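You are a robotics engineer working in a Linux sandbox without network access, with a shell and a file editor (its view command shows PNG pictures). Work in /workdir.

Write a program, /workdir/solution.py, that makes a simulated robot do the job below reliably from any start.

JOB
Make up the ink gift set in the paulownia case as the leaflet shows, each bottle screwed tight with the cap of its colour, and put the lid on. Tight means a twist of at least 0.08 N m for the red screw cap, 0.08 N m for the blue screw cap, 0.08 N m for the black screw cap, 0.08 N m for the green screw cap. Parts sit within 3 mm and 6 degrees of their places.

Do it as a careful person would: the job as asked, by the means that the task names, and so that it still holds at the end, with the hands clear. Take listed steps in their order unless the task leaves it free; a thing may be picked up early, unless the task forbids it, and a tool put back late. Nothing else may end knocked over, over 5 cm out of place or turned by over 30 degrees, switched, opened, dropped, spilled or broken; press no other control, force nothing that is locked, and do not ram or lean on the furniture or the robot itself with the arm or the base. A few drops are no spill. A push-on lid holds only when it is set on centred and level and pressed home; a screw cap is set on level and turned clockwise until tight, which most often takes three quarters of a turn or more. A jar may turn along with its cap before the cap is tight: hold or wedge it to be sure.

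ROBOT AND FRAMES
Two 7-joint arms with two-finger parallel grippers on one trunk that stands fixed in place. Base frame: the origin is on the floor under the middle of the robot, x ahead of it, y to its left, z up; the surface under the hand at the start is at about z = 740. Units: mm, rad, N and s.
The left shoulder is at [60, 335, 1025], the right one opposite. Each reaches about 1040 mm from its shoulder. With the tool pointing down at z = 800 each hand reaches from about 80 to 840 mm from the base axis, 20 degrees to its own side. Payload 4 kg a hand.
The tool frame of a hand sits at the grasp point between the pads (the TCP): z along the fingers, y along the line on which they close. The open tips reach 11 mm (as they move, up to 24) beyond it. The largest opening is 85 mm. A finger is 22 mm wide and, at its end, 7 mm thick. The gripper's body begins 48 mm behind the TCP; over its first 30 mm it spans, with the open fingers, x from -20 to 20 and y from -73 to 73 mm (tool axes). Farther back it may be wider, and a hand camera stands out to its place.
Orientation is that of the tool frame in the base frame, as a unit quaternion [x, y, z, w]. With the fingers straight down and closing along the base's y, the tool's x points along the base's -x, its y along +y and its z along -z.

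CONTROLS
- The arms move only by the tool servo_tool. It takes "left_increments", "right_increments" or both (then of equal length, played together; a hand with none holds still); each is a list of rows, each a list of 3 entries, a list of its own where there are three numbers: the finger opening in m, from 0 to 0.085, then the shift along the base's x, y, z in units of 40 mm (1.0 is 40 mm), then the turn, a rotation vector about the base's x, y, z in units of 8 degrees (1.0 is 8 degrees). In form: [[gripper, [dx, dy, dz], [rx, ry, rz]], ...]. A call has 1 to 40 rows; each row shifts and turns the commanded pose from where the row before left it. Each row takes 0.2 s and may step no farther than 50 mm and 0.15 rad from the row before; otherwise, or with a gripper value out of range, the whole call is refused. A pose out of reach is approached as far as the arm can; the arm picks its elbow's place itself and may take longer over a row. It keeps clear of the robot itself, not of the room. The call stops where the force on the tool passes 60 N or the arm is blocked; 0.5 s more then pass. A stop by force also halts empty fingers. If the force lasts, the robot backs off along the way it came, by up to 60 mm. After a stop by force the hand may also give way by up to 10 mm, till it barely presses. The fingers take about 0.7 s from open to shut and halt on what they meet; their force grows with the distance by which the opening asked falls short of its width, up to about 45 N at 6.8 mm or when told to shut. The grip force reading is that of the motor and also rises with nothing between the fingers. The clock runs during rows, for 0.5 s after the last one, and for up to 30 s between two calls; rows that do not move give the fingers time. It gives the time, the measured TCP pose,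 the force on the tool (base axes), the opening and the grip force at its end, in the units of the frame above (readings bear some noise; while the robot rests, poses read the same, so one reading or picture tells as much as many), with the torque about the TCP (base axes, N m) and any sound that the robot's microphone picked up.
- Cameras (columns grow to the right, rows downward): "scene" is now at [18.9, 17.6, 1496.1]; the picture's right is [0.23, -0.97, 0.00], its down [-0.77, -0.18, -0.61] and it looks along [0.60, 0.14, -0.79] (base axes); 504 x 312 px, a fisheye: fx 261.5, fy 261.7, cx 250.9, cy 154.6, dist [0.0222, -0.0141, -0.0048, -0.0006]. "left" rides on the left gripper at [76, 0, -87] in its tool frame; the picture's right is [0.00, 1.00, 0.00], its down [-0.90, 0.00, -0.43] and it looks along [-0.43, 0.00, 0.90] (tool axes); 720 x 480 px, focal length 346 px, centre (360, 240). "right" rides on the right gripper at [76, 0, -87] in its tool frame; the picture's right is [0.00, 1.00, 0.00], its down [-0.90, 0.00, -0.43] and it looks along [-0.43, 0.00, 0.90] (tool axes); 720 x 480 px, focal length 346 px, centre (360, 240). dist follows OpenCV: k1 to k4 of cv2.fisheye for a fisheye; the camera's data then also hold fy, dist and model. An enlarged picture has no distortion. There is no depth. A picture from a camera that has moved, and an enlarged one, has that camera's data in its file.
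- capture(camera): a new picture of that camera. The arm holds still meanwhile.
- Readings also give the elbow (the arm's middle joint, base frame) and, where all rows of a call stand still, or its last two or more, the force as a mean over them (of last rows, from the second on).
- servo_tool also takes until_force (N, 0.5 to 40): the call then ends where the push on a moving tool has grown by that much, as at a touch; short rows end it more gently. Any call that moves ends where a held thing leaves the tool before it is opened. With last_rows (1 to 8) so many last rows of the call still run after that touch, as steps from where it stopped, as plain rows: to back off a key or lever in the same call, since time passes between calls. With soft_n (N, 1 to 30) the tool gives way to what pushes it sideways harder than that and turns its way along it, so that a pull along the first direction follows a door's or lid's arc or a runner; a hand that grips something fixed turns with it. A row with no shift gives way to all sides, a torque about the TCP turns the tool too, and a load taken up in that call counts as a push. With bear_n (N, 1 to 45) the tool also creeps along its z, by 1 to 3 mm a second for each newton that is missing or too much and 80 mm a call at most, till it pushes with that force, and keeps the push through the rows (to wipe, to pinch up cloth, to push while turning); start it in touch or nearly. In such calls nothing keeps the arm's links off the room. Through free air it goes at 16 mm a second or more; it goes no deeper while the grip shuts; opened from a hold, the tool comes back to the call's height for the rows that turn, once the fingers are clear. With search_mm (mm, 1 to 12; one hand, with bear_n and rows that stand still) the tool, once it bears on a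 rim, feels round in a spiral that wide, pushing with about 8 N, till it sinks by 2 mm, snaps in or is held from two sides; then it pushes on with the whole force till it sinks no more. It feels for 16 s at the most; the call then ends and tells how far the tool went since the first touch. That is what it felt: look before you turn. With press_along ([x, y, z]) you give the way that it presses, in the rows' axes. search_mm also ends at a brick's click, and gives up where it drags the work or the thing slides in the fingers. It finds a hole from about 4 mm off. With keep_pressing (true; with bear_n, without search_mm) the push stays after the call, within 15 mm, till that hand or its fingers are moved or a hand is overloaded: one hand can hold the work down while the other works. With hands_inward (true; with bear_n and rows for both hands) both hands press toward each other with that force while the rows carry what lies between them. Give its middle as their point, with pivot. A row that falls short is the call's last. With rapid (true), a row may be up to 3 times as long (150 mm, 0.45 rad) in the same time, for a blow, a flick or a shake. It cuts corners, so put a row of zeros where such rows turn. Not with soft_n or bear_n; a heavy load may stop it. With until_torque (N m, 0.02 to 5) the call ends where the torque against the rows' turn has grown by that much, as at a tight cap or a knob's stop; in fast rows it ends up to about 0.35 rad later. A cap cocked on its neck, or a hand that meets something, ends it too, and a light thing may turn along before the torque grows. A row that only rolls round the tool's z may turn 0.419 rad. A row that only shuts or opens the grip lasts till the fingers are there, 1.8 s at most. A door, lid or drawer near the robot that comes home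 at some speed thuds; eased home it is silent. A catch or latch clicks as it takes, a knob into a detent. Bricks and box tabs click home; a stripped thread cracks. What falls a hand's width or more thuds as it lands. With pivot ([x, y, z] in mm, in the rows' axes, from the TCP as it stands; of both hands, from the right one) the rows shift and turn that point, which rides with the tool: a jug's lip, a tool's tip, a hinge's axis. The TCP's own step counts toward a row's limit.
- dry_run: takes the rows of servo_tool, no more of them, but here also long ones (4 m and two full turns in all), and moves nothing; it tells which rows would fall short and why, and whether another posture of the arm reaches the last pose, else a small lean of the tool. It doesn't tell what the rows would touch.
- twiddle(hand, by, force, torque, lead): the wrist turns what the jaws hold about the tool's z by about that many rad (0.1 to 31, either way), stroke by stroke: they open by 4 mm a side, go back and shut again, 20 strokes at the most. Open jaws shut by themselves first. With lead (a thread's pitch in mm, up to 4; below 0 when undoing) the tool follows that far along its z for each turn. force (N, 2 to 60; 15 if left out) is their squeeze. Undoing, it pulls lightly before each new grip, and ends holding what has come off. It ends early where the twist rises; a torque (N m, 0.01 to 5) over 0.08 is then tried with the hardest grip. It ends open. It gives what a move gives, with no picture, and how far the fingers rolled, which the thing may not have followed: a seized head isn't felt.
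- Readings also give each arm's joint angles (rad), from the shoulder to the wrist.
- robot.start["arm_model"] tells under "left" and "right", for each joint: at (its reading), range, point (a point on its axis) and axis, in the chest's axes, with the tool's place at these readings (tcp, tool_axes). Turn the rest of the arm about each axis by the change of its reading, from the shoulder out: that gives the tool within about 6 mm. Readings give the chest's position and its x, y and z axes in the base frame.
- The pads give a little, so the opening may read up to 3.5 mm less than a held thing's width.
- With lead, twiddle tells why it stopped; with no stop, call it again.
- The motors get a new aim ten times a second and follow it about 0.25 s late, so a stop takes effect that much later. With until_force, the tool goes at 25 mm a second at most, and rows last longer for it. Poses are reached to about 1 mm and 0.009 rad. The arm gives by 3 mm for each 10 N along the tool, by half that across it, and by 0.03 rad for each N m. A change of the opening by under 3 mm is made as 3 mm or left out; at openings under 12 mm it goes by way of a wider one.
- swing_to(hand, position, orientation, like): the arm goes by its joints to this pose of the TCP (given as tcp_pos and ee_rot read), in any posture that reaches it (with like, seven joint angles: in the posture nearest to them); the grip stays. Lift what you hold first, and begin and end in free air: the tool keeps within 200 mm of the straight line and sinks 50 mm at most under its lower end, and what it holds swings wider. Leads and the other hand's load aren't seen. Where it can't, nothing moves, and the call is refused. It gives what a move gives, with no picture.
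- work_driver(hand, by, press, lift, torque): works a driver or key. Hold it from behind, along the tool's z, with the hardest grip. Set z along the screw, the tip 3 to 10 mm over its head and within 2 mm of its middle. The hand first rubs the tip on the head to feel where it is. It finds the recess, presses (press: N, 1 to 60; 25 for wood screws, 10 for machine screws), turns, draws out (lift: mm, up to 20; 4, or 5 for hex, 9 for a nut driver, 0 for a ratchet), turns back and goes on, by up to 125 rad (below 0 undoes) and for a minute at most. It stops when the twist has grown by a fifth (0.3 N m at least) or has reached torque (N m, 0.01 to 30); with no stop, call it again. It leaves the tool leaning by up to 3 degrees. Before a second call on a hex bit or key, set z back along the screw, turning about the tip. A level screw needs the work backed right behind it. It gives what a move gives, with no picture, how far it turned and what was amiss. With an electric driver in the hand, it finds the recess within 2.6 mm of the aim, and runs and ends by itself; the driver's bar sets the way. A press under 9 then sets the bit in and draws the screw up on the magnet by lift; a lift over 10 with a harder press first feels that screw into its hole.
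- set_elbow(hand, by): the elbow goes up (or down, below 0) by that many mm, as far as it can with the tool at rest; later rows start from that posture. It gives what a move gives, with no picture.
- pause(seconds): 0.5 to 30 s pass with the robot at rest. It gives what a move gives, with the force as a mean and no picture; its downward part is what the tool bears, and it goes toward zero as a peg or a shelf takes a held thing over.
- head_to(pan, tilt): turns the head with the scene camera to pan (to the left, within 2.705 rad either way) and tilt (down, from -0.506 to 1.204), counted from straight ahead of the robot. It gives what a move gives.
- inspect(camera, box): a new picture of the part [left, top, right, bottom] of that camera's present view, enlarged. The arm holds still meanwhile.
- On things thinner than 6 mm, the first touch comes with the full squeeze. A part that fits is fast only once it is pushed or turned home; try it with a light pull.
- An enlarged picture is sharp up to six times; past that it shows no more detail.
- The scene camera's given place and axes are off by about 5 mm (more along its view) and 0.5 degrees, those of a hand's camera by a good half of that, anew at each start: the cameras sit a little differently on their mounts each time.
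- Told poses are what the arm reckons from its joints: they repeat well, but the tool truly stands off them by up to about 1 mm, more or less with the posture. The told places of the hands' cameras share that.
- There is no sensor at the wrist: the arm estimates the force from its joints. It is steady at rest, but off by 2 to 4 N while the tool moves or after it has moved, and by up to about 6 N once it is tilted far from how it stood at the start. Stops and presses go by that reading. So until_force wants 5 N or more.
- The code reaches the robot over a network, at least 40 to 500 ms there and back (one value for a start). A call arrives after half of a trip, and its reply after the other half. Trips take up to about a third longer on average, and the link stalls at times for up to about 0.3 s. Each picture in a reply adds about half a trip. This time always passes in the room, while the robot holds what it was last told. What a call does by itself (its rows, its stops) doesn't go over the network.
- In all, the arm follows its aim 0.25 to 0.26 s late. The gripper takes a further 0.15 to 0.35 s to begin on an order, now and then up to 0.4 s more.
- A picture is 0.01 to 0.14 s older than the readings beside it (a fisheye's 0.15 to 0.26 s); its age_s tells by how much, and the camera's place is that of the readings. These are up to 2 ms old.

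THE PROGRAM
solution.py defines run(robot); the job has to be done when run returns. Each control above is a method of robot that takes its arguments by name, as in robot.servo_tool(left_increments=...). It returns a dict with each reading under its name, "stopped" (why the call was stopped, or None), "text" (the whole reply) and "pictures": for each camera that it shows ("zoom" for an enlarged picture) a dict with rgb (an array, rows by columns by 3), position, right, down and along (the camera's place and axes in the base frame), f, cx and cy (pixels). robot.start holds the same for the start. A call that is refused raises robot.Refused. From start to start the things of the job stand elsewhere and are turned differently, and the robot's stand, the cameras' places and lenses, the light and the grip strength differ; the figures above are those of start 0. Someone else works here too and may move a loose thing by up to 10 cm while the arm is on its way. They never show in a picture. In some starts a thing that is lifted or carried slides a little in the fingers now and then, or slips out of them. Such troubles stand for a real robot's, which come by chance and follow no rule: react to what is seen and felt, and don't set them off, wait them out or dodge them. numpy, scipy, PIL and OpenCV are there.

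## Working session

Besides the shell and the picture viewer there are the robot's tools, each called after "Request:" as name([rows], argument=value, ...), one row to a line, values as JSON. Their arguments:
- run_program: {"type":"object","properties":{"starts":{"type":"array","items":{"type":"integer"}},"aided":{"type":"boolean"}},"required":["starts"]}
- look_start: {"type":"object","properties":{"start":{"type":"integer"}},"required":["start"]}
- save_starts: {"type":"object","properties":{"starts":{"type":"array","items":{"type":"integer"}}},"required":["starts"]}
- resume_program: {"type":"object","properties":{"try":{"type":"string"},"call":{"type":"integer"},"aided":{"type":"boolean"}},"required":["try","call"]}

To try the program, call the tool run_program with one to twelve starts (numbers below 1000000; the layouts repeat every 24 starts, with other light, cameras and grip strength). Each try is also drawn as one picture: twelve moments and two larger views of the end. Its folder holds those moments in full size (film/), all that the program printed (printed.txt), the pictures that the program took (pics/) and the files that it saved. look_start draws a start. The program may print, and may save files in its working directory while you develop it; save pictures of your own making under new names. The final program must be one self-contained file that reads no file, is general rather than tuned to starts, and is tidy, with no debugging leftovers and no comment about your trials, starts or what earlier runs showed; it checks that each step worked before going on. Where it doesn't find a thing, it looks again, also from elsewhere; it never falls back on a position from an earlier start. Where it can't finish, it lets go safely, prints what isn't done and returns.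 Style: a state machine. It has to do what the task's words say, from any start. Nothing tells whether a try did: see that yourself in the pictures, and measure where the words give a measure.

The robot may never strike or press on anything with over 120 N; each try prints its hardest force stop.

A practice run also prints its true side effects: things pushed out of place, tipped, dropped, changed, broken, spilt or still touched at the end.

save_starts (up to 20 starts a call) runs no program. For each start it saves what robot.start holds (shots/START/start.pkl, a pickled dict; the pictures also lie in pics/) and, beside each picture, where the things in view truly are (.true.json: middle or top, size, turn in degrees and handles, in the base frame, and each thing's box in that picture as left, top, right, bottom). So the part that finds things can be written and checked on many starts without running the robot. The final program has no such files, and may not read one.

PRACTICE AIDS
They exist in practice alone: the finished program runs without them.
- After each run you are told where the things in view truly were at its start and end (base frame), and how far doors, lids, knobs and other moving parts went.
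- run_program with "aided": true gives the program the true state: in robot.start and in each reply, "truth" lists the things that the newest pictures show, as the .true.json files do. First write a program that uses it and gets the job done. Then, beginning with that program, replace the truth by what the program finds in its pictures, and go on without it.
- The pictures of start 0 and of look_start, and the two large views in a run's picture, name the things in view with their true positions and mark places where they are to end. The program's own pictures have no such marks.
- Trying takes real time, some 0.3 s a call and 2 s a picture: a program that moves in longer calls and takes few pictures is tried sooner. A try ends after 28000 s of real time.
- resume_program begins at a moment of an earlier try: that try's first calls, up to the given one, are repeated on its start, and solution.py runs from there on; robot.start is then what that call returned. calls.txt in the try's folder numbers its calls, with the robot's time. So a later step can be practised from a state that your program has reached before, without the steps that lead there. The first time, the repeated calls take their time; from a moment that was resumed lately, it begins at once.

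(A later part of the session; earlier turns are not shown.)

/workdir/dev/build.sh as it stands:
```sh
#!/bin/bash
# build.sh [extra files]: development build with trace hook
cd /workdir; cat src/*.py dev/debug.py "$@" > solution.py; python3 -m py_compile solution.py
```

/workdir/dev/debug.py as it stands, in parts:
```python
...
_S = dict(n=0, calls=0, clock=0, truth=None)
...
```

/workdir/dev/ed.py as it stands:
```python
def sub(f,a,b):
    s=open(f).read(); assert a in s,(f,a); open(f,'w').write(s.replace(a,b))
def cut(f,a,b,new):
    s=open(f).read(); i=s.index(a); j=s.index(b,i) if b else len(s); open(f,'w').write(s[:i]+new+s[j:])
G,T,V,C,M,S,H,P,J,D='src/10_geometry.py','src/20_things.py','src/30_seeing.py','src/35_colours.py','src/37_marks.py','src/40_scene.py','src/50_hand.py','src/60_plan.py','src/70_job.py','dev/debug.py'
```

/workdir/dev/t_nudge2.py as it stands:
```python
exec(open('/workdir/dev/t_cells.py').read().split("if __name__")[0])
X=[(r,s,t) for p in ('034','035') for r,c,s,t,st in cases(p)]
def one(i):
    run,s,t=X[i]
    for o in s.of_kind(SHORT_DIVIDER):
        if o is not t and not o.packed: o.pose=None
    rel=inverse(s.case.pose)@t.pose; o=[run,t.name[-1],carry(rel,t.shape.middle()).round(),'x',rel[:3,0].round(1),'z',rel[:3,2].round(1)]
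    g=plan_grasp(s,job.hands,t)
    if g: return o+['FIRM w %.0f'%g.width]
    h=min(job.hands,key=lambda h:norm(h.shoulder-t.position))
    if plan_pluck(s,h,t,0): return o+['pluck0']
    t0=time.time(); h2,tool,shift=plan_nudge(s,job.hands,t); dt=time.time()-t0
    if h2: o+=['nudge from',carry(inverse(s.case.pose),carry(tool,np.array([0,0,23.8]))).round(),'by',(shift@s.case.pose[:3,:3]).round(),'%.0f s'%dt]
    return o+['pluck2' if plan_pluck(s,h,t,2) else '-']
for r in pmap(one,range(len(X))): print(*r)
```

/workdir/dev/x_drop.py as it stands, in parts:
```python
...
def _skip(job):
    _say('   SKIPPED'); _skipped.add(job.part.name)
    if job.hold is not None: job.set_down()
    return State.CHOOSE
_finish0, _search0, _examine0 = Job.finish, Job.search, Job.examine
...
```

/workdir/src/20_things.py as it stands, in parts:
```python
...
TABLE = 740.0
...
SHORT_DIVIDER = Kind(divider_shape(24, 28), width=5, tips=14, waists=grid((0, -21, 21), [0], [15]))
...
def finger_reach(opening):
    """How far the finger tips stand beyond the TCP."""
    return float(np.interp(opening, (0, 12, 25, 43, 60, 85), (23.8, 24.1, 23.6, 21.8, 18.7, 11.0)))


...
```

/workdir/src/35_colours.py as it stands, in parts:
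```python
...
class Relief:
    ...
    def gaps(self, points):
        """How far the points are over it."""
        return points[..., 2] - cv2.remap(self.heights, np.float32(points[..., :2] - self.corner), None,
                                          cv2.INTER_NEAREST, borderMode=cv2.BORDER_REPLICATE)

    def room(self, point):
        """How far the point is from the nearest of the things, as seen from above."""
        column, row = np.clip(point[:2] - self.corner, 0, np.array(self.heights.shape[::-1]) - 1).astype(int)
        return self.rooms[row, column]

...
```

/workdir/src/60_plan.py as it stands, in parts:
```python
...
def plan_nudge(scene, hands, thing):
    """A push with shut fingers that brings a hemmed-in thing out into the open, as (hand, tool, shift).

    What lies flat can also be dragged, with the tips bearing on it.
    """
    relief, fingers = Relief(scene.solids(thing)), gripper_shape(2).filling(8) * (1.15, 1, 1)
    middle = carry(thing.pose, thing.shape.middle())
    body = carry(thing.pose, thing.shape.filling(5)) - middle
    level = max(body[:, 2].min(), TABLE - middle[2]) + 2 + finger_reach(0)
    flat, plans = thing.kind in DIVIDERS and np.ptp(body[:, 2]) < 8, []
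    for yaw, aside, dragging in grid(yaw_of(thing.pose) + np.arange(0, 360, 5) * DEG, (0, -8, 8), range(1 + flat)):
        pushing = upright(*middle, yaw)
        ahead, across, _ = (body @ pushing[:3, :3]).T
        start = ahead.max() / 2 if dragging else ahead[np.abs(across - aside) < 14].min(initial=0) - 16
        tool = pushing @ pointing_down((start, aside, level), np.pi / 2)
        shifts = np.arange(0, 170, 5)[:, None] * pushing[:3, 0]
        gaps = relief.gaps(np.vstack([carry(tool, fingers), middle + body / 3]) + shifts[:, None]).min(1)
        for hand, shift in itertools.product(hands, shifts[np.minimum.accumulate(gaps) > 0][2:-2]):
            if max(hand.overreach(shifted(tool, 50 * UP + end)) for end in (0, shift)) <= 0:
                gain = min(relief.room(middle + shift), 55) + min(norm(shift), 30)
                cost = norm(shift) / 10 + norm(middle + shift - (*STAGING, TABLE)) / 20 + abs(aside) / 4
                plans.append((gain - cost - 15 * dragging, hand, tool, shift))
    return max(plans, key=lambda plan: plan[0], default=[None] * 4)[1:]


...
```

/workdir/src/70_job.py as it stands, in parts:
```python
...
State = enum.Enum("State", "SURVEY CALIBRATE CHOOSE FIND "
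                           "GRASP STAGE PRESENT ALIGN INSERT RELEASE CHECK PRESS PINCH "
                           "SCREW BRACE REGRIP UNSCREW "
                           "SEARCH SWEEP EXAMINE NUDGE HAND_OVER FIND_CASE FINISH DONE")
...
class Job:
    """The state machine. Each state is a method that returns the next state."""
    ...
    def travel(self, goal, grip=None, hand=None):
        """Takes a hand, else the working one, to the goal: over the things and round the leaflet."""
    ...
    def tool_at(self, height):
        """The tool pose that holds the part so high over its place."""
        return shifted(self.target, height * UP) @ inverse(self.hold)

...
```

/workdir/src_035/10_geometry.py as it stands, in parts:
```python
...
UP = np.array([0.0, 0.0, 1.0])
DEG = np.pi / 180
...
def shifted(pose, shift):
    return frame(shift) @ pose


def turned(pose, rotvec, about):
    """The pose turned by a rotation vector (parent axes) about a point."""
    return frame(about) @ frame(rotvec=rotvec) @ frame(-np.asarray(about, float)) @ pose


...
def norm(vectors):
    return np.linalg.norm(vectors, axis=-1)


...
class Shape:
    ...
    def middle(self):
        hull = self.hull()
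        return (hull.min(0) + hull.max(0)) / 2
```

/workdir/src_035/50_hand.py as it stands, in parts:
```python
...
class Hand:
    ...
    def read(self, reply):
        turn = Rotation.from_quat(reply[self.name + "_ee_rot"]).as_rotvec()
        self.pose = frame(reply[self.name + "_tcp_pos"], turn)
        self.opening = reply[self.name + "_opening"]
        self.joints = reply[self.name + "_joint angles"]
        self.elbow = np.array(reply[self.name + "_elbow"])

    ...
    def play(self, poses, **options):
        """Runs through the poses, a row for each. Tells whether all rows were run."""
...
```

```bash
cd /workdir; export OMP_NUM_THREADS=1 OPENBLAS_NUM_THREADS=1; cat > /tmp/e3.py <<'E'
exec(open('dev/ed.py').read())
sub(P,"level = max(body[:, 2].min(), TABLE - middle[2]) + 2 + finger_reach(0)","level = max(body[:, 2].min(), -relief.gaps(middle[None, None]).item()) + 2 + finger_reach(0)")
sub(P,"        for hand, shift in itertools.product(hands, shifts[np.minimum.accumulate(gaps) > 0][2:-2]):","        free = shifts[np.minimum.accumulate(gaps) > 0]\n        for hand, shift in itertools.product(hands, free[2:-2] if dragging else free[6:]):")
E
python3 /tmp/e3.py; python3 dev/t_nudge2.py | grep -v "FIRM\|pluck0"
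cat > dev/x_cfg.py <<'E'
# practice only: lets each short divider fall over the row of cells, turned anyhow
SEED = 12; PENOK = True
CHANCE = lambda name: 0
WANT = lambda name: 'divider' in name
_align0 = Job.align; _fell = set()
def _align(job):
    if job.part.kind is not SHORT_DIVIDER or job.part.name in _fell: return _align0(job)
    _fell.add(job.part.name); rng, hand = _S['rng'], job.hand
    goal = job.tool_at(68); back = rng.uniform(0, 1)
    goal = turned(shifted(goal, (-8 * back, rng.uniform(-25, 25), 0)), UP * -hand.side * back * 90 * DEG, goal[:3, 3])
    job.travel(goal); hand.loaded = False; hand.grip = 16; hand.play([hand.aim] * 3); hand.robot.pause(seconds=1)
    raise Slip
Job.align = _align
Job.search = lambda job: _skip(job) if job.visits[State.SEARCH] > 2 else _search0(job)
Job.examine = lambda job: _skip(job) if job.visits[State.EXAMINE] > 6 else _examine0(job)
E
dev/build.sh dev/x_drop.py dev/x_cfg.py
```

```text
034_start24 2 [-36. -22.   8.] x [ 1.   0.2 -0. ] z [ 0.2 -1.   0.1] nudge from [-23. -22.   7.] by [30. -1.  0.] 1 s -
034_start28 2 [-91. -19.  19.] x [-0.  -0.9 -0.5] z [ 1. -0.  0.] pluck2
034_start28 3 [-88. -19.  19.] x [0.  0.9 0.5] z [ 1. -0.  0.] pluck2
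035_start25 2 [-79. -21.   7.] x [ 1.  -0.2  0. ] z [-0.2 -1.   0. ] nudge from [-36. -17.   7.] by [-30.  -3.   0.] 1 s pluck2
035_start29 4 [ 86. -18.   6.] x [ 1.  -0.2 -0. ] z [-0.2 -1.   0. ] nudge from [ 73. -19.   7.] by [-30.  -2.   0.] 1 s -
```

```bash
cd /workdir; export OMP_NUM_THREADS=1 OPENBLAS_NUM_THREADS=1; cat > /tmp/e4.py <<'E'
exec(open('dev/ed.py').read())
sub(P,"free[2:-2] if dragging else free[6:]):","free[2 if dragging else 6:]):")
sub(P,"                gain = min(relief.room(middle + shift), 55) + min(norm(shift), 30)\n","                runs = np.minimum([norm(shift), norm(free[-1] - shift)], 30)\n                gain = min(relief.room(middle + shift), 55) + 8 * np.sqrt(runs).sum()\n")
E
python3 /tmp/e4.py; python3 dev/t_nudge2.py | grep -v "FIRM\|pluck0"; cat dev/t_nudge.py | head -30; dev/build.sh dev/x_drop.py dev/x_cfg.py
```

```text
034_start24 2 [-36. -22.   8.] x [ 1.   0.2 -0. ] z [ 0.2 -1.   0.1] nudge from [-23. -22.   7.] by [30. -1.  0.] 1 s -
034_start28 2 [-91. -19.  19.] x [-0.  -0.9 -0.5] z [ 1. -0.  0.] pluck2
034_start28 3 [-88. -19.  19.] x [0.  0.9 0.5] z [ 1. -0.  0.] pluck2
035_start25 2 [-79. -21.   7.] x [ 1.  -0.2  0. ] z [-0.2 -1.   0. ] nudge from [-66. -22.   7.] by [30. -2.  0.] 1 s pluck2
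035_start29 4 [ 86. -18.   6.] x [ 1.  -0.2 -0. ] z [-0.2 -1.   0. ] nudge from [ 73. -19.   7.] by [-30.  -2.   0.] 1 s -
exec(open('/workdir/dev/topview.py').read().split("if __name__")[0])
class R: start=pickle.load(open('/workdir/shots/0/start.pkl','rb'))
job=Job(R); ims=[]; K=1.0
def load_state(run,call,name='GRASP'):
    fs=sorted((int(f.split('state')[-1][:-4]),f) for f in glob.glob(f'/workdir/runs/{run}/state*.pkl'))
    st=pickle.load(open(next(f for n,f in fs if n>call),'rb')); sc=Scene()
    for t,(p,k) in zip(sc.things,st['things']): t.pose=p
    for t,(p,k) in zip(sc.things,st['things']):
        if k: sc.pack(t)
    part=next(t for t in sc.parts if t.name==st['part']); part.stand=None; return sc,part
for a in sys.argv[1:]:
    r,k,c=a.split('.'); sc,part=load_state(f'{r}_start{k}',int(c)); t=time.time()
    g=plan_grasp(sc,job.hands,part); t1=time.time(); h,tool,shift=plan_nudge(sc,job.hands,part); im=top(sc)
    print(a,part.name,part.position,round(tilt_of(part.pose)/DEG),g and (g.hand.name,g.room,g.direct,g.hold[:3,3]),h and h.name,shift,'%.1f %.1f'%(t1-t,time.time()-t1))
    if g:
        for b in gripper_shape(g.width+g.room).pieces(): cv2.polylines(im,[cv2.convexHull(px(carry(g.tool,b)))],True,(0,160,0),1)
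    if h:
        cv2.polylines(im,[cv2.convexHull(px(carry(tool,grid(both(11),both(7),[20]))))],True,(255,0,255),1)
        cv2.arrowedLine(im,*map(tuple,px(np.array([tool[:3,3],tool[:3,3]+shift]))),(255,0,255),1)
    u,v=px(part.position[None])[0]; im=np.pad(im,((200,200),(200,200),(0,0)))[v:v+400,u:u+400].copy(); cv2.putText(im,a+' '+part.name,(2,14),0,0.5,(0,0,0)); ims.append(im)
sheet(ims,4)
```

Request:
run_program(starts=[24,25,27,28,29,30], aided=true)

```text
start 24: the program ran to its end; ended at 1783 s after 803 calls; force stops 0; side effects: none; picture: runs/036_start24/film.png
truly, at the start (base frame, mm): long divider middle [711.0, 288.0, 763.0], turned -97.0 degrees; short divider middle [677.0, 383.0, 763.0], turned -7.0 degrees; short divider middle [670.0, 323.0, 763.0], turned -7.0 degrees; short divider middle [664.0, 264.0, 763.0], turned -7.0 degrees; short divider middle [657.0, 204.0, 763.0], turned -7.0 degrees; square red ink bottle middle [543.0, 312.0, 765.0], turned -92.0 degrees; square blue ink bottle middle [396.0, -108.0, 765.0], turned 178.0 degrees; square black ink bottle middle [660.0, 82.0, 765.0], turned 67.0 degrees; square green ink bottle middle [418.0, 340.0, 765.0], turned -108.0 degrees; porcelain rinse cup middle [408.0, -222.0, 764.0], turned 169.0 degrees; flocked pen bed middle [558.0, -406.0, 752.0], turned -138.0 degrees; gift glass pen middle [701.0, -34.0, 757.0], turned -127.0 degrees; paulownia case lid middle [835.0, -385.0, 766.0], turned 68.0 degrees; red screw cap middle [369.0, -385.0, 748.0], turned -126.0 degrees; blue screw cap middle [439.0, 87.0, 748.0], turned -161.0 degrees; black screw cap middle [678.0, -159.0, 748.0], turned 72.0 degrees
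truly, at the end (base frame, mm): long divider middle [558.0, -62.0, 760.0], turned -91.0 degrees; short divider middle [534.0, 12.0, 760.0], turned -1.0 degrees; short divider middle [534.0, -37.0, 760.0], turned -1.0 degrees; short divider middle [533.0, -86.0, 760.0], turned 0.0 degrees; short divider middle [534.0, -152.0, 747.0], turned -78.0 degrees; square red ink bottle middle [543.0, 312.0, 765.0], turned -92.0 degrees; square blue ink bottle middle [396.0, -108.0, 765.0], turned 178.0 degrees; square black ink bottle middle [660.0, 82.0, 765.0], turned 67.0 degrees; square green ink bottle middle [418.0, 340.0, 765.0], turned -108.0 degrees; porcelain rinse cup middle [408.0, -222.0, 764.0], turned 169.0 degrees; flocked pen bed middle [558.0, -406.0, 752.0], turned -138.0 degrees; gift glass pen middle [701.0, -34.0, 757.0], turned -127.0 degrees; paulownia case lid middle [835.0, -385.0, 766.0], turned 68.0 degrees; red screw cap middle [369.0, -385.0, 748.0], turned -126.0 degrees; blue screw cap middle [439.0, 87.0, 748.0], turned -161.0 degrees; black screw cap middle [678.0, -159.0, 748.0], turned 72.0 degrees
The short divider 1 slipped out of the fingers during ALIGN.
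The case isn't seen where it stood.
The short divider 2 slipped out of the fingers during PRESENT.
The short divider 2 slipped out of the fingers during ALIGN.
The short divider 2 slipped out of the fingers during ALIGN.
The short divider 3 slipped out of the fingers during ALIGN.
The short divider 4 slipped out of the fingers during ALIGN.
The short divider 4 isn't seen where it was expected.
The short divider 4 isn't seen where it was expected.
Not done: short divider 4, pen bed, pen, red bottle, blue bottle, black bottle, green bottle, red cap, blue cap, black cap, green cap, cup, lid

start 25: the program ran to its end; ended at 2033 s after 771 calls; force stops 0; side effects: none; picture: runs/036_start25/film.png
truly, at the start (base frame, mm): long divider middle [728.0, 176.0, 763.0], turned -92.0 degrees; short divider middle [687.0, 268.0, 763.0], turned -2.0 degrees; short divider middle [685.0, 208.0, 763.0], turned -2.0 degrees; short divider middle [683.0, 148.0, 763.0], turned -2.0 degrees; short divider middle [681.0, 88.0, 763.0], turned -2.0 degrees; square red ink bottle middle [509.0, 182.0, 765.0], turned 111.0 degrees; square blue ink bottle middle [573.0, 325.0, 765.0], turned 19.0 degrees; square black ink bottle middle [433.0, 422.0, 765.0], turned -115.0 degrees; square green ink bottle middle [692.0, 401.0, 765.0], turned 130.0 degrees; porcelain rinse cup middle [369.0, -119.0, 764.0], turned -15.0 degrees; flocked pen bed middle [581.0, -364.0, 752.0], turned -88.0 degrees; gift glass pen middle [680.0, -150.0, 757.0], turned -79.0 degrees; paulownia case lid middle [728.0, -389.0, 766.0], turned -70.0 degrees; red screw cap middle [428.0, -61.0, 748.0], turned -61.0 degrees; blue screw cap middle [465.0, -275.0, 748.0], turned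 -73.0 degrees; black screw cap middle [474.0, -418.0, 748.0], turned 140.0 degrees
truly, at the end (base frame, mm): long divider middle [559.0, -41.0, 760.0], turned -91.0 degrees; short divider middle [533.0, -65.0, 760.0], turned -1.0 degrees; short divider middle [534.0, -16.0, 760.0], turned 179.0 degrees; short divider middle [532.0, -114.0, 765.0], turned -1.0 degrees; short divider middle [533.0, -97.0, 747.0], turned -110.0 degrees; square red ink bottle middle [509.0, 182.0, 765.0], turned 111.0 degrees; square blue ink bottle middle [573.0, 325.0, 765.0], turned 19.0 degrees; square black ink bottle middle [433.0, 422.0, 765.0], turned -115.0 degrees; square green ink bottle middle [692.0, 401.0, 765.0], turned 130.0 degrees; porcelain rinse cup middle [369.0, -119.0, 764.0], turned -15.0 degrees; flocked pen bed middle [581.0, -364.0, 752.0], turned -88.0 degrees; gift glass pen middle [680.0, -150.0, 757.0], turned -79.0 degrees; paulownia case lid middle [728.0, -389.0, 766.0], turned -70.0 degrees; red screw cap middle [428.0, -61.0, 748.0], turned -61.0 degrees; blue screw cap middle [465.0, -275.0, 748.0], turned -73.0 degrees; black screw cap middle [474.0, -418.0, 748.0], turned 140.0 degrees
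The short divider 1 slipped out of the fingers during ALIGN.
The short divider 1 isn't seen where it was expected.
The short divider 1 isn't seen where it was expected.
The short divider 2 slipped out of the fingers during ALIGN.
The short divider 2 isn't seen where it was expected.
The short divider 2 isn't seen where it was expected.
The short divider 3 slipped out of the fingers during ALIGN.
The short divider 4 slipped out of the fingers during ALIGN.
The short divider 4 isn't seen where it was expected.
The short divider 4 isn't seen where it was expected.
Not done: short divider 1, pen bed, pen, red bottle, blue bottle, black bottle, green bottle, red cap, blue cap, black cap, green cap, cup, lid

start 27: the program ran to its end; ended at 1158 s after 515 calls; force stops 0; side effects: none; picture: runs/036_start27/film.png
truly, at the start (base frame, mm): long divider middle [801.0, 239.0, 763.0], turned -96.0 degrees; short divider middle [766.0, 333.0, 763.0], turned -6.0 degrees; short divider middle [754.0, 214.0, 763.0], turned -6.0 degrees; short divider middle [748.0, 154.0, 763.0], turned -6.0 degrees; square red ink bottle middle [403.0, 37.0, 765.0], turned 176.0 degrees; square blue ink bottle middle [555.0, 184.0, 765.0], turned 93.0 degrees; square black ink bottle middle [467.0, 437.0, 765.0], turned 165.0 degrees; square green ink bottle middle [663.0, 166.0, 765.0], turned 16.0 degrees; porcelain rinse cup middle [607.0, -339.0, 764.0], turned -6.0 degrees; flocked pen bed middle [546.0, -518.0, 752.0], turned 156.0 degrees; gift glass pen middle [723.0, 10.0, 757.0], turned -95.0 degrees; paulownia case lid middle [762.0, -345.0, 766.0], turned 95.0 degrees; red screw cap middle [461.0, 11.0, 748.0], turned -52.0 degrees; blue screw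 cap middle [482.0, -115.0, 748.0], turned -21.0 degrees; black screw cap middle [479.0, -284.0, 748.0], turned -118.0 degrees; green screw cap middle [557.0, -415.0, 748.0], turned 86.0 degrees
truly, at the end (base frame, mm): long divider middle [605.0, -51.0, 760.0], turned -91.0 degrees; short divider middle [581.0, 22.0, 760.0], turned 180.0 degrees; short divider middle [578.0, -29.0, 760.0], turned -85.0 degrees; short divider middle [580.0, -75.0, 760.0], turned -1.0 degrees; short divider middle [579.0, -124.0, 760.0], turned 0.0 degrees; square red ink bottle middle [403.0, 37.0, 765.0], turned 176.0 degrees; square blue ink bottle middle [555.0, 184.0, 765.0], turned 93.0 degrees; square black ink bottle middle [467.0, 437.0, 765.0], turned 165.0 degrees; square green ink bottle middle [663.0, 166.0, 765.0], turned 16.0 degrees; porcelain rinse cup middle [607.0, -339.0, 764.0], turned -6.0 degrees; flocked pen bed middle [546.0, -518.0, 752.0], turned 156.0 degrees; gift glass pen middle [723.0, 10.0, 757.0], turned -95.0 degrees; paulownia case lid middle [762.0, -345.0, 766.0], turned 95.0 degrees; red screw cap middle [461.0, 11.0, 748.0], turned -52.0 degrees; blue screw cap middle [482.0, -115.0, 748.0], turned -21.0 degrees; black screw cap middle [479.0, -284.0, 748.0], turned -118.0 degrees
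The short divider 1 slipped out of the fingers during ALIGN.
The short divider 2 slipped out of the fingers during ALIGN.
The short divider 3 slipped out of the fingers during ALIGN.
The short divider 4 slipped out of the fingers during ALIGN.
Not done: pen bed, pen, red bottle, blue bottle, black bottle, green bottle, red cap, blue cap, black cap, green cap, cup, lid

start 28: the program ran to its end; ended at 2104 s after 764 calls; force stops 0; side effects: none; picture: runs/036_start28/film.png
truly, at the start (base frame, mm): long divider middle [737.0, 286.0, 763.0], turned -77.0 degrees; short divider middle [674.0, 364.0, 763.0], turned 13.0 degrees; short divider middle [687.0, 305.0, 763.0], turned 13.0 degrees; short divider middle [700.0, 247.0, 763.0], turned 13.0 degrees; short divider middle [714.0, 188.0, 763.0], turned 13.0 degrees; square red ink bottle middle [413.0, -111.0, 765.0], turned 156.0 degrees; square blue ink bottle middle [301.0, 266.0, 765.0], turned 81.0 degrees; square black ink bottle middle [497.0, 355.0, 765.0], turned 74.0 degrees; square green ink bottle middle [539.0, 505.0, 765.0], turned 30.0 degrees; porcelain rinse cup middle [535.0, -367.0, 764.0], turned 108.0 degrees; flocked pen bed middle [634.0, -455.0, 752.0], turned -3.0 degrees; gift glass pen middle [642.0, -36.0, 757.0], turned -86.0 degrees; paulownia case lid middle [728.0, -346.0, 766.0], turned -2.0 degrees; red screw cap middle [497.0, -286.0, 748.0], turned -9.0 degrees; blue screw cap middle [723.0, -17.0, 748.0], turned 25.0 degrees; black screw cap middle [434.0, -494.0, 748.0], turned 148.0 degrees
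truly, at the end (base frame, mm): long divider middle [554.0, -100.0, 760.0], turned -89.0 degrees; short divider middle [527.0, -5.0, 747.0], turned -89.0 degrees; short divider middle [529.0, -76.0, 760.0], turned -178.0 degrees; short divider middle [529.0, -93.0, 759.0], turned 1.0 degrees; short divider middle [540.0, -162.0, 760.0], turned -68.0 degrees; square red ink bottle middle [413.0, -111.0, 765.0], turned 156.0 degrees; square blue ink bottle middle [301.0, 266.0, 765.0], turned 81.0 degrees; square black ink bottle middle [497.0, 355.0, 765.0], turned 74.0 degrees; square green ink bottle middle [539.0, 505.0, 765.0], turned 30.0 degrees; porcelain rinse cup middle [535.0, -367.0, 764.0], turned 108.0 degrees; flocked pen bed middle [634.0, -455.0, 752.0], turned -3.0 degrees; gift glass pen middle [642.0, -36.0, 757.0], turned -86.0 degrees; paulownia case lid middle [728.0, -346.0, 766.0], turned -2.0 degrees; red screw cap middle [497.0, -286.0, 748.0], turned -9.0 degrees; blue screw cap middle [723.0, -17.0, 748.0], turned 25.0 degrees; black screw cap middle [434.0, -494.0, 748.0], turned 148.0 degrees
The short divider 1 slipped out of the fingers during ALIGN.
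The short divider 1 isn't seen where it was expected.
The short divider 1 isn't seen where it was expected.
The short divider 1 slipped out of the fingers during GRASP.
The case isn't seen where it stood.
The short divider 2 slipped out of the fingers during ALIGN.
The short divider 3 slipped out of the fingers during ALIGN.
The short divider 3 isn't seen where it was expected.
The short divider 3 isn't seen where it was expected.
The case isn't seen where it stood.
The short divider 4 slipped out of the fingers during ALIGN.
The short divider 4 isn't seen where it was expected.
The short divider 4 isn't seen where it was expected.
Not done: short divider 1, short divider 3, short divider 4, pen bed, pen, red bottle, blue bottle, black bottle, green bottle, red cap, blue cap, black cap, green cap, cup, lid

start 29: the program ran to its end; ended at 1297 s after 615 calls; force stops 0; side effects: none; picture: runs/036_start29/film.png
truly, at the start (base frame, mm): long divider middle [714.0, 395.0, 763.0], turned -95.0 degrees; short divider middle [678.0, 489.0, 763.0], turned -5.0 degrees; short divider middle [672.0, 429.0, 763.0], turned -5.0 degrees; short divider middle [667.0, 369.0, 763.0], turned -5.0 degrees; short divider middle [662.0, 309.0, 763.0], turned -5.0 degrees; square red ink bottle middle [439.0, 92.0, 765.0], turned 157.0 degrees; square blue ink bottle middle [759.0, 73.0, 765.0], turned -60.0 degrees; square black ink bottle middle [564.0, 325.0, 765.0], turned -66.0 degrees; square green ink bottle middle [526.0, 411.0, 765.0], turned -169.0 degrees; porcelain rinse cup middle [304.0, 18.0, 764.0], turned -47.0 degrees; flocked pen bed middle [442.0, -216.0, 752.0], turned -151.0 degrees; gift glass pen middle [682.0, 69.0, 757.0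], turned -88.0 degrees; paulownia case lid middle [778.0, -240.0, 766.0], turned -15.0 degrees; red screw cap middle [440.0, -371.0, 748.0], turned 154.0 degrees; blue screw cap middle [690.0, -66.0, 748.0], turned -81.0 degrees; black screw cap middle [559.0, -83.0, 748.0], turned 85.0 degrees
truly, at the end (base frame, mm): long divider middle [554.0, 92.0, 760.0], turned -90.0 degrees; short divider middle [530.0, 166.0, 760.0], turned 180.0 degrees; short divider middle [529.0, 117.0, 760.0], turned 180.0 degrees; short divider middle [529.0, 68.0, 760.0], turned 179.0 degrees; short divider middle [528.0, 19.0, 760.0], turned 179.0 degrees; square red ink bottle middle [439.0, 92.0, 765.0], turned 157.0 degrees; square blue ink bottle middle [759.0, 73.0, 765.0], turned -60.0 degrees; square black ink bottle middle [564.0, 325.0, 765.0], turned -66.0 degrees; square green ink bottle middle [526.0, 411.0, 765.0], turned -169.0 degrees; porcelain rinse cup middle [304.0, 18.0, 764.0], turned -47.0 degrees; flocked pen bed middle [442.0, -216.0, 752.0], turned -151.0 degrees; gift glass pen middle [682.0, 69.0, 757.0], turned -88.0 degrees; paulownia case lid middle [778.0, -240.0, 766.0], turned -15.0 degrees; red screw cap middle [440.0, -371.0, 748.0], turned 154.0 degrees; blue screw cap middle [690.0, -66.0, 748.0], turned -81.0 degrees; black screw cap middle [559.0, -83.0, 748.0], turned 85.0 degrees
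The short divider 1 slipped out of the fingers during ALIGN.
The short divider 2 slipped out of the fingers during ALIGN.
The short divider 3 slipped out of the fingers during ALIGN.
The short divider 4 slipped out of the fingers during ALIGN.
Not done: pen bed, pen, red bottle, blue bottle, black bottle, green bottle, red cap, blue cap, black cap, green cap, cup, lid

start 30: the program ran to its end; ended at 1347 s after 610 calls; force stops 0; side effects: none; picture: runs/036_start30/film.png
truly, at the start (base frame, mm): long divider middle [760.0, 425.0, 763.0], turned -89.0 degrees; short divider middle [715.0, 515.0, 763.0], turned 1.0 degrees; short divider middle [716.0, 455.0, 763.0], turned 1.0 degrees; short divider middle [717.0, 395.0, 763.0], turned 1.0 degrees; short divider middle [717.0, 335.0, 763.0], turned 1.0 degrees; square red ink bottle middle [415.0, 398.0, 765.0], turned 134.0 degrees; square blue ink bottle middle [599.0, 307.0, 765.0], turned -180.0 degrees; square black ink bottle middle [408.0, 305.0, 765.0], turned -163.0 degrees; square green ink bottle middle [523.0, 320.0, 765.0], turned 48.0 degrees; porcelain rinse cup middle [677.0, -75.0, 764.0], turned -179.0 degrees; flocked pen bed middle [598.0, -233.0, 752.0], turned 115.0 degrees; gift glass pen middle [672.0, 40.0, 757.0], turned -102.0 degrees; paulownia case lid middle [793.0, -306.0, 766.0], turned -117.0 degrees; red screw cap middle [487.0, -80.0, 748.0], turned -2.0 degrees; blue screw cap middle [741.0, -44.0, 748.0], turned 77.0 degrees; black screw cap middle [381.0, 25.0, 748.0], turned 64.0 degrees
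truly, at the end (base frame, mm): long divider middle [557.0, 69.0, 760.0], turned -91.0 degrees; short divider middle [533.0, 143.0, 760.0], turned 179.0 degrees; short divider middle [532.0, 94.0, 760.0], turned -1.0 degrees; short divider middle [531.0, -4.0, 765.0], turned 179.0 degrees; short divider middle [526.0, 17.0, 747.0], turned -87.0 degrees; square red ink bottle middle [415.0, 398.0, 765.0], turned 134.0 degrees; square blue ink bottle middle [599.0, 307.0, 765.0], turned -180.0 degrees; square black ink bottle middle [408.0, 305.0, 765.0], turned -163.0 degrees; square green ink bottle middle [523.0, 320.0, 765.0], turned 48.0 degrees; porcelain rinse cup middle [677.0, -75.0, 764.0], turned -179.0 degrees; flocked pen bed middle [598.0, -233.0, 752.0], turned 115.0 degrees; gift glass pen middle [672.0, 40.0, 757.0], turned -102.0 degrees; paulownia case lid middle [793.0, -306.0, 766.0], turned -117.0 degrees; red screw cap middle [487.0, -80.0, 748.0], turned -2.0 degrees; black screw cap middle [381.0, 25.0, 748.0], turned 64.0 degrees; green screw cap middle [423.0, 120.0, 748.0], turned 2.0 degrees
The short divider 1 slipped out of the fingers during ALIGN.
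The short divider 2 slipped out of the fingers during ALIGN.
The short divider 3 slipped out of the fingers during ALIGN.
The short divider 4 slipped out of the fingers during ALIGN.
The short divider 4 isn't seen where it was expected.
The short divider 4 isn't seen where it was expected.
The case isn't seen where it stood.
Not done: pen bed, pen, red bottle, blue bottle, black bottle, green bottle, red cap, blue cap, black cap, green cap, cup, lid
```

```bash
cd /workdir; python3 dev/cells.py 036 9 | sed -E 's/T:\[(-?[0-9]+)\.?[0-9]* (-?[0-9]+)\.?[0-9]* (-?[0-9]+)\.?[0-9]*\]/[\1 \2 \3]/g; s/tilt /t/g' | cut -c1-420
```

```text
start24 1 ok  |E@122 0.83 t90 [2 1 0] N pushed |E@144 0.87 t89 [1 -0 0] g x(open 56 short 27) |E@174 0.91 t91 [0 -0 0] g got(0) S |E@203 0.92 t92 [2 0 1] g got(0) H got(0) I C
start24 2 ok  |E@303 0.84 t179 [2 0 0] g got(0) SLIP |E@338 0.91 t93 [0 -0 1] g got(0) H got(0) SLIP |E@393 0.96 t88 [0 -0 0] g got(0) H got(-0) I C
start24 3 ok  |E@494 0.80 t107 [0 -0 1] g got(0) H got(0) I C
start24 4 FAIL  |E@591 0.83 t90 [0 -0 0] N pushed |E@620 0.86 t93 [0 -0 0] g x(open 56 short 30) N pushed |E@661 0.86 t88 [1 -0 0] g x(open 56 short 29) SEARCH f g |E@707 0.72 t174 [31 -4 21] g x(open 0 short -0) N pushed |E@737 0.66 t154 [175 -27 7] g x(open 41 short -0) SEARCH |E@772 0.87 t93 [0 -0 0] g x(open 56 short 30) |E@799 SKIPPED
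start25 1 FAIL  |E@115 0.76 t96 [0 -0 -0] N |E@131 0.74 t95 [0 -0 -0] N SEARCH f g |E@163 0.55 t173 [46 59 4] SEARCH |E@185 0.81 t94 [0 0 -0] N SEARCH SKIPPED
start25 2 ok  |E@223 0.83 t94 [-0 -0 -1] N g x(open 44 short 7) N SEARCH f g SEARCH |E@278 0.81 t94 [0 -0 -1] g x(open 44 short 7) |E@308 0.85 t92 [-0 -0 -1] g x(open 44 short 7) N pushed |E@345 0.82 t94 [-0 -0 -1] g got(0) H got(-0) I C
start25 3 ok  |E@438 0.95 t88 [-0 0 -0] N g got(0) S |E@475 0.88 t89 [-0 -0 -0] g got(1) H got(0) I C
start25 4 ok  |E@575 0.81 t60 [-0 0 -0] g x(open 38 short 20) SEARCH f g |E@625 0.71 t102 [3 1 7] SEARCH |E@649 0.95 t88 [1 0 -0] g x(open 56 short 30) N g got(2) S |E@691 0.88 t89 [-0 -0 -0] g got(1) H got(-0) I C
start27 1 ok  |E@114 0.88 t86 [-0 0 0] N pushed |E@137 0.89 t93 [-0 0 0] g got(0) H got(0) I C
start27 2 ok  |E@228 0.88 t179 [-0 -0 1] C P
start27 3 ok  |E@281 0.88 t91 [-0 -0 0] g got(2) S |E@315 0.92 t91 [-0 -0 0] g got(0) H got(-0) I C
start27 4 ok  |E@407 0.86 t89 [-0 -0 1] g got(3) S |E@440 0.86 t92 [-0 -0 0] g got(0) H got(-0) I C
start28 1 FAIL  |E@115 0.92 t90 [0 1 0] N pushed |E@137 0.79 t92 [-0 2 0] g x(open 56 short 29) |E@165 0.84 t91 [-0 1 -0] g x(open 56 short 30) N pushed |E@196 0.81 t85 [-0 1 0] N SEARCH f g SEARCH |E@234 0.89 t95 [-0 1 0] N pushed |E@256 0.89 t93 [0 2 -0] g got(6) SLIP |E@285 SKIPPED
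start28 2 ok  |E@317 0.89 t91 [1 -0 -0] N |E@338 0.69 t91 [0 0 -0] g got(0) H got(0) I C
start28 3 FAIL  |E@434 0.65 t92 [0 -0 -0] g x(open 38 short 18) |E@466 0.71 t88 [1 0 -0] g x(open 38 short 19) N pushed |E@502 0.66 t97 [-2 0 10] g x(open 21 short 8) SEARCH f g |E@551 0.58 t178 [16 131 8] SEARCH |E@574 0.99 t173 [1 -2 -0] g x(open 21 short 8) N SEARCH SKIPPED
start28 4 FAIL  |E@638 0.84 t86 [1 0 0] N g x(open 35 short 1) SEARCH f g |E@688 0.74 t179 [246 -96 6] g x(open 0 short 0) N pushed |E@719 0.76 t81 [-1 8 26] SEARCH |E@743 0.60 t108 [1 -0 4] SEARCH SKIPPED
start29 1 ok  |E@118 0.92 t92 [-0 -0 -0] N pushed |E@140 0.88 t86 [0 0 -0] g got(3) S |E@173 0.88 t91 [0 -0 -1] g got(2) H got(0) I C
start29 2 ok  |E@270 0.92 t90 [0 -0 -1] g got(0) H got(0) I C
start29 3 ok  |E@361 0.75 t91 [-0 -0 -0] g got(2) S |E@392 0.94 t90 [-0 0 -1] g got(2) H got(-0) I C
start29 4 ok  |E@485 0.86 t91 [0 0 -0] N pushed |E@507 0.90 t90 [0 -0 -0] g got(1) S |E@539 0.81 t91 [0 -0 -0] g got(2) H got(-0) I C
start30 1 ok  |E@118 0.98 t0 [1 0 0] g got(0) S |E@146 0.92 t180 [0 -0 1] g got(0) I C
start30 2 ok  |E@225 0.86 t180 [0 0 1] g got(0) I C
start30 3 ok  |E@298 0.92 t0 [0 -0 0] g got(0) S |E@328 0.89 t180 [0 0 1] g got(-0) I C
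start30 4 ok  |E@404 0.90 t94 [1 0 1] N pushed |E@426 0.79 t94 [1 0 1] N SEARCH f g |E@458 0.58 t173 [32 -6 18] SEARCH |E@480 0.79 t93 [1 -0 1] N pushed |E@503 0.80 t90 [0 0 1] g x(open 56 short 26) N pushed |E@540 0.82 t92 [0 0 1] g got(0) I C
```

```bash
cd /workdir; grep -n "def distance" -A16 src/10_geometry.py; awk '/call 620/,/call 662/' runs/036_start24/log.txt | grep -v "examine\|TRUTH" | cut -c1-230 | head -30;  awk '/call 137/,/call 166/' runs/036_start28/log.txt | grep -v "examine\|TRUTH" | cut -c1-230 | head -30; awk '/call 540/,/FINISH/' runs/036_start30/log.txt | cut -c1-160 | grep -v "play\|register\|rough\|ends\|anchor" | head -50
```

```text
179:    def distance(self, points):
180-        """The signed distance of points from the shape."""
181-        excess = [np.maximum(low - points, points - high) for low, high in self.boxes]
182-        excess += [np.stack([norm(points[..., :2]) - radius,
183-                             np.maximum(low - points[..., 2], points[..., 2] - high)], -1)
184-                   for radius, low, high in self.cylinders]
185-        return np.min([norm(np.maximum(e, 0)) + np.minimum(e.max(-1), 0) for e in excess], 0)
186-
187-    def pieces(self):
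188-        """For each box and cylinder, points that span it."""
189-        return [*(Shape().ring(radius, low, 16).ring(radius, high, 16).points for radius, low, high in self.cylinders),
190-                *(grid(*box.T) for box in self.boxes)]
191-
192-    def hull(self):
193-        return np.vstack(self.pieces())
194-
195-    def filling(self, step):
== EXAMINE short divider 4 call 620 t 1303
== GRASP short divider 4 call 639 t 1335
   grasp right [532.5 -158.5 765.7] -168.05 [0.00 0.00 0.00] False
   refine [-0.37 -0.09 0.01 0.02 0.78 0.03] 0.97 T:[0.47 -0.30 0.49] yaw 2.2 tilt 90 d266
   stopped in row 3 (right hand): FORCE's line, as far along as the tool got
   NOT TAKEN 56.00 [-0.80 0.50 -2.50] [-0.12 -0.18 29.9 -0.12 0.10 0.01]
== NUDGE short divider 4 call 649 t 1381
   nudge left [531.5 -145.3 770.8 179.9 6.58 -0.00] [-0.73 9.97 0.00]
== EXAMINE short divider 4 call 661 t 1404
== GRASP short divider 4 call 681 t 1438
   grasp right [534.1 -151.3 766.1] -167.95 [-0.00 0.00 0.00] False
   refine [-0.23 -0.00 0.47 0.01 0.46 0.01] 0.93 T:[0.63 -0.28 0.63] yaw 1.5 tilt 90 d281
   stopped in row 3 (right hand): FORCE's line, as far along as the tool got
   NOT TAKEN 56.00 [-1.40 0.30 1.90] [-0.05 0.80 29.2 0.03 -0.23 -0.22]
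== SEARCH short divider 4 call 691 t 1485
   locate lid 0.72/0.99 [838.4 -384.8] 0.36/0.99 [838.1 -384.8] T:[3.38 0.17 -0.01] yaw -0.3 tilt 0
   locate divider rack 0.84/0.90 [682.7 293.2] 0.64/0.66 [680.9 268.3] T:[139.7 -18.8 -16.5] yaw 175.2 tilt 0
   locate pen bed 0.84/0.82 [560.8 -406.1] 0.67/0.57 [588.4 -381.1] T:[2.82 -0.09 0.04] yaw -179.8 tilt 0
   locate pen rest 0.47/0.94 [709.1 -25.0] 0.34/0.49 [725.7 -2.83] T:[8.07 8.98 -7.99] yaw -179.8 tilt 88
   slots 0.53
   locate red bottle 0.52/0.69 [542.3 311.5] 0.52/0.64 [542.0 311.8] T:[-0.71 -0.47 -0.07] yaw 179.3 tilt 0
   locate blue bottle 0.61/0.75 [399.0 -106.6] 0.64/0.74 [397.1 -106.8] T:[3.00 1.37 -0.03] yaw 179.1 tilt 0
   locate black bottle 0.52/0.82 [661.9 82.7] 0.47/0.79 [660.3 81.4] T:[1.91 0.69 -0.08] yaw -0.3 tilt 0
   locate green bottle 0.46/0.75 [417.8 341.1] 0.46/0.67 [417.3 340.8] T:[-0.17 1.14 -0.05] yaw 178.6 tilt 0
   locate cup 0.50/0.89 [411.9 -221.0] 0.45/0.67 [412.7 -222.0] T:[3.88 1.03 -0.29] yaw -169.0 tilt 0
   locate red cap 0.85/0.96 [371.6 -384.5] 0.10/0.68 [539.4 33.4] T:[2.56 0.52 -0.26] yaw 126.0 tilt 0
   locate blue cap 0.86/0.97 [441.4 88.4] 0.86/0.97 [439.6 87.7] T:[2.38 1.40 -0.27] yaw 161.0 tilt 0
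   locate black cap 0.64/0.94 [680.4 -158.4] 0.62/0.94 [681.2 -158.7] T:[2.42 0.57 -0.27] yaw -72.0 tilt 0
   locate green cap 0.83/0.99 [729.4 -198.2] 0.84/0.99 [728.8 -197.9] T:[51.4 -39.2 -0.29] yaw -72.0 tilt 0
== FIND short divider 4 call 701 t 1499
== EXAMINE short divider 1 call 137 t 308
== GRASP short divider 1 call 154 t 342
   grasp left [529.9 18.3 765.8] 177.52 [-0.00 0.00 0.00] False
   refine [-0.20 -0.01 0.22 -0.01 -0.44 0.01] 0.97 T:[-0.31 1.97 0.19] yaw -178.2 tilt 90 d067
   stopped in row 3 (left hand): FORCE's line, as far along as the tool got
   NOT TAKEN 56.00 [-1.30 -1.20 0.30] [-0.45 0.40 28.7 -0.12 -0.11 0.21]
== EXAMINE short divider 1 call 165 t 393
== GRASP short divider 1 call 179 t 417
   grasp left [531.0 16.0 765.0] 177.71 [0.00 0.00 0.00] False
   refine [-0.06 -0.07 0.14 -0.02 -0.80 0.02] 0.99 T:[-0.18 1.70 -0.26] yaw -176.8 tilt 90 d082
   stopped in row 3 (left hand): FORCE's line, as far along as the tool got
   NOT TAKEN 56.00 [0.40 -1.40 0.80] [-0.53 -0.07 29.5 -0.23 0.12 -0.01]
== NUDGE short divider 1 call 189 t 467
   nudge left [534.6 -25.8 770.8 179.8 8.10 -0.00] [-2.70 29.9 0.00]
== EXAMINE short divider 1 call 196 t 480
== GRASP short divider 1 call 210 t 504
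== NUDGE short divider 1 call 210 t 504
== SEARCH short divider 1 call 210 t 504
   locate lid 0.79/0.94 [729.4 -343.5] 0.60/0.94 [728.6 -344.3] T:[1.39 2.49 -0.07] yaw 0.5 tilt 0
   locate divider rack 0.73/0.93 [706.6 280.2] 0.59/0.74 [710.6 267.9] T:[19.6 -25.8 -14.5] yaw 90.5 tilt 0
   locate pen bed 0.78/0.78 [634.6 -452.2] 0.65/0.52 [599.0 -450.1] T:[0.62 2.80 -0.07] yaw 179.6 tilt 0
   locate pen rest 0.32/0.96 [641.6 -24.1] 0.22/0.36 [640.7 -45.0] T:[-0.41 11.9 -8.03] yaw 179.5 tilt 88
   slots 0.64 0.80 0.64 0.76
   locate red bottle 0.62/0.79 [414.7 -108.8] 0.62/0.78 [414.8 -108.8] T:[1.75 2.16 -0.05] yaw -0.9 tilt 0
   locate blue bottle 0.66/0.67 [301.6 267.2] 0.64/0.68 [301.4 265.4] T:[0.60 1.22 -0.04] yaw -2.3 tilt 0
   locate black bottle 0.50/0.68 [495.8 355.4] 0.17/0.91 [412.9 -109.2] T:[-1.15 0.39 -0.05] yaw -3.0 tilt 0
   locate green bottle 0.55/0.68 [538.1 505.2] 0.55/0.63 [538.2 504.9] T:[-0.88 0.18 -0.09] yaw 87.9 tilt 0
   locate cup 0.50/0.86 [536.2 -365.1] 0.22/0.33 [566.0 -386.1] T:[1.20 1.95 -0.26] yaw -108.0 tilt 0
   locate red cap 0.84/0.99 [498.1 -283.7] 0.83/0.99 [497.5 -284.5] T:[1.15 2.27 -0.27] yaw 9.0 tilt 0
   locate blue cap 0.88/0.97 [722.4 -14.7] 0.30/0.20 [745.1 -15.3] T:[-0.61 2.25 -0.27] yaw -25.0 tilt 0
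== EXAMINE short divider 4 call 540 t 1202
   TRUTH short divider [533.0, 143.0, 760.0] 179.00 0
   TRUTH short divider [531.0, 94.0, 760.0] -1.00 0
   TRUTH short divider [531.0, 45.0, 760.0] 180.00 0
   TRUTH short divider [526.0, 17.0, 747.0] -86.00 90
   examine 4.88 0.82 156 [511.5 16.5 748.8] tilt 92 T:[0.48 0.43 1.18] yaw -1.5 tilt 90 d242
   examine 4.87 0.82 156 [511.5 16.5 748.9] tilt 92 T:[0.48 0.43 1.20] yaw 178.4 tilt 90 d243
   examine 4.57 0.93 196 [532.4 45.1 776.4] tilt 180 T:[1.50 0.09 1.37] yaw -150.0 tilt 0 d244
   examine 4.57 0.93 212 [532.2 45.1 746.5] tilt 1 T:[0.99 0.09 1.52] yaw 179.3 tilt 0 d245
   examine 4.56 0.82 154 [511.5 16.6 748.5] tilt 92 T:[0.49 0.45 1.06] yaw -1.8 tilt 90 d246
   examine 4.55 0.81 141 [541.4 18.6 748.3] tilt 90 T:[0.40 0.43 1.26] yaw 0.9 tilt 90 d247
   examine 4.55 0.92 210 [531.7 45.1 746.4] tilt 0 T:[0.69 0.10 1.41] yaw -0.6 tilt 0 d248
   examine 4.43 0.93 197 [531.5 45.1 776.4] tilt 180 T:[0.55 0.11 1.38] yaw -115.9 tilt 0 d249
   examine 4.17 0.62 67 [542.0 25.8 756.6] tilt 87 T:[0.98 8.69 10.3] yaw -42.6 tilt 90 d250
   examine 4.89 0.82 155 [511.5 16.6 748.7] tilt 92 T:[0.49 0.43 1.14] yaw 178.4 tilt 90 d251
   examine 4.88 0.82 155 [511.5 16.5 748.7] tilt 92 T:[0.48 0.43 1.16] yaw -1.6 tilt 90 d252
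   examine 4.61 0.93 212 [532.2 45.1 746.5] tilt 1 T:[0.98 0.09 1.51] yaw 179.3 tilt 0 d253
   examine 4.59 0.93 200 [532.5 45.1 776.4] tilt 180 T:[1.66 0.08 1.36] yaw -165.0 tilt 0 d254
   examine 4.57 0.82 154 [511.5 16.6 748.5] tilt 92 T:[0.49 0.45 1.06] yaw -1.8 tilt 90 d255
   examine 4.54 0.92 213 [532.7 45.1 746.4] tilt 0 T:[1.77 0.08 1.39] yaw -0.6 tilt 0 d256
   examine 4.53 0.81 142 [541.4 18.6 748.2] tilt 90 T:[0.40 0.43 1.27] yaw 0.9 tilt 90 d257
   examine 4.43 0.92 193 [531.8 45.1 776.4] tilt 180 T:[0.85 0.10 1.35] yaw -141.2 tilt 0 d258
   examine 4.13 0.57 49 [541.8 25.2 757.9] tilt 83 T:[0.97 6.92 12.6] yaw -33.7 tilt 90 d259
== GRASP short divider 4 call 557 t 1230
   grasp left [531.6 45.0 784.4] 179.29 [0.12 0.86 0.00] True
   refine [0.45 -0.30 0.02 -0.00 0.00 0.45] 0.99 T:[1.43 -0.22 1.54] yaw 179.7 tilt 0 d260
   closed 4.90 [0.20 -2.40 0.10] [0.28 0.07 0.04 0.23 0.06 0.03]
== PRESENT short divider 4 call 566 t 1275
== FIND_CASE short divider 4 call 573 t 1286
   locate case 0.75/0.76 [552.8 69.8] 0.39/0.45 [551.4 -28.1] T:[-3.20 -0.23 -1.95] yaw -179.8 tilt 0
   case [552.8 69.8 740.0 -0.00 -0.00 -90.8]
== PRESENT short divider 4 call 577 t 1292
   inhand [-0.22 -0.62 -0.02 0.02 -0.01 -0.01] 0.62 T:[-0.15 -1.39 1.25] yaw -180.0 tilt 1 d262
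   inhand [-1.75 -0.60 -1.05 0.03 -1.37 -0.09] 0.89 T:[0.58 0.16 2.28] yaw -179.9 tilt 1 d264
   inhand [-1.74 -0.56 -1.08 0.03 -1.46 -0.20] 0.89 T:[0.54 0.19 2.31] yaw -179.8 tilt 1 d266
   front 1.00
== ALIGN short divider 4 call 582 t 1301
   inhand [-0.01 0.00 -0.41 0.02 0.01 0.07] 0.80 T:[-0.75 0.07 2.96] yaw -179.9 tilt 1 d269
== INSERT short divider 4 call 589 t 1311
   dip 30.46 [0.39 0.03 30.4 0.24 0.11 -0.10] [-2.30 -2.40 5.50] [0.57 -0.10 0.11]
   wiggled 29.11 [0.16 0.33 29.1 0.24 -0.01 -0.10] [-0.90 -2.30 2.30] [0.28 -0.16 -0.14]
   dip 29.00 [0.41 -0.04 28.9 0.13 -0.24 -0.10] [-1.80 -1.40 7.10] [0.29 -0.17 -0.10]
   dip 27.69 [-0.23 -0.12 27.5 0.01 0.45 -0.10] [-2.00 -1.60 1.40] [0.31 -0.36 0.02]
   dip 24.44 [-0.16 -0.21 24.3 0.01 0.34 -0.10] [1.60 -3.00 -0.30] [0.46 0.15 0.04]
   stopped in row 5 (left hand): FORCE's line, as far along as the tool got
   down 6.69 [-0.15 -0.29 6.50 0.01 0.45 -0.10] [0.30 -1.00 2.80] [0.22 -0.10 0.04]
   pushed -2.36 [2.50 -0.87 -2.62 -0.33 -0.58 -0.11] [-3.30 1.90 30.0] [0.41 0.02 -0.08]
== RELEASE short divider 4 call 600 t 1333
== CHECK short divider 4 call 602 t 1336
   seated [0.00 0.01 0.00 -0.01 0.01 -0.11] 1.00 T:[0.83 0.19 -3.91] yaw 179.9 tilt 0 d272
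```

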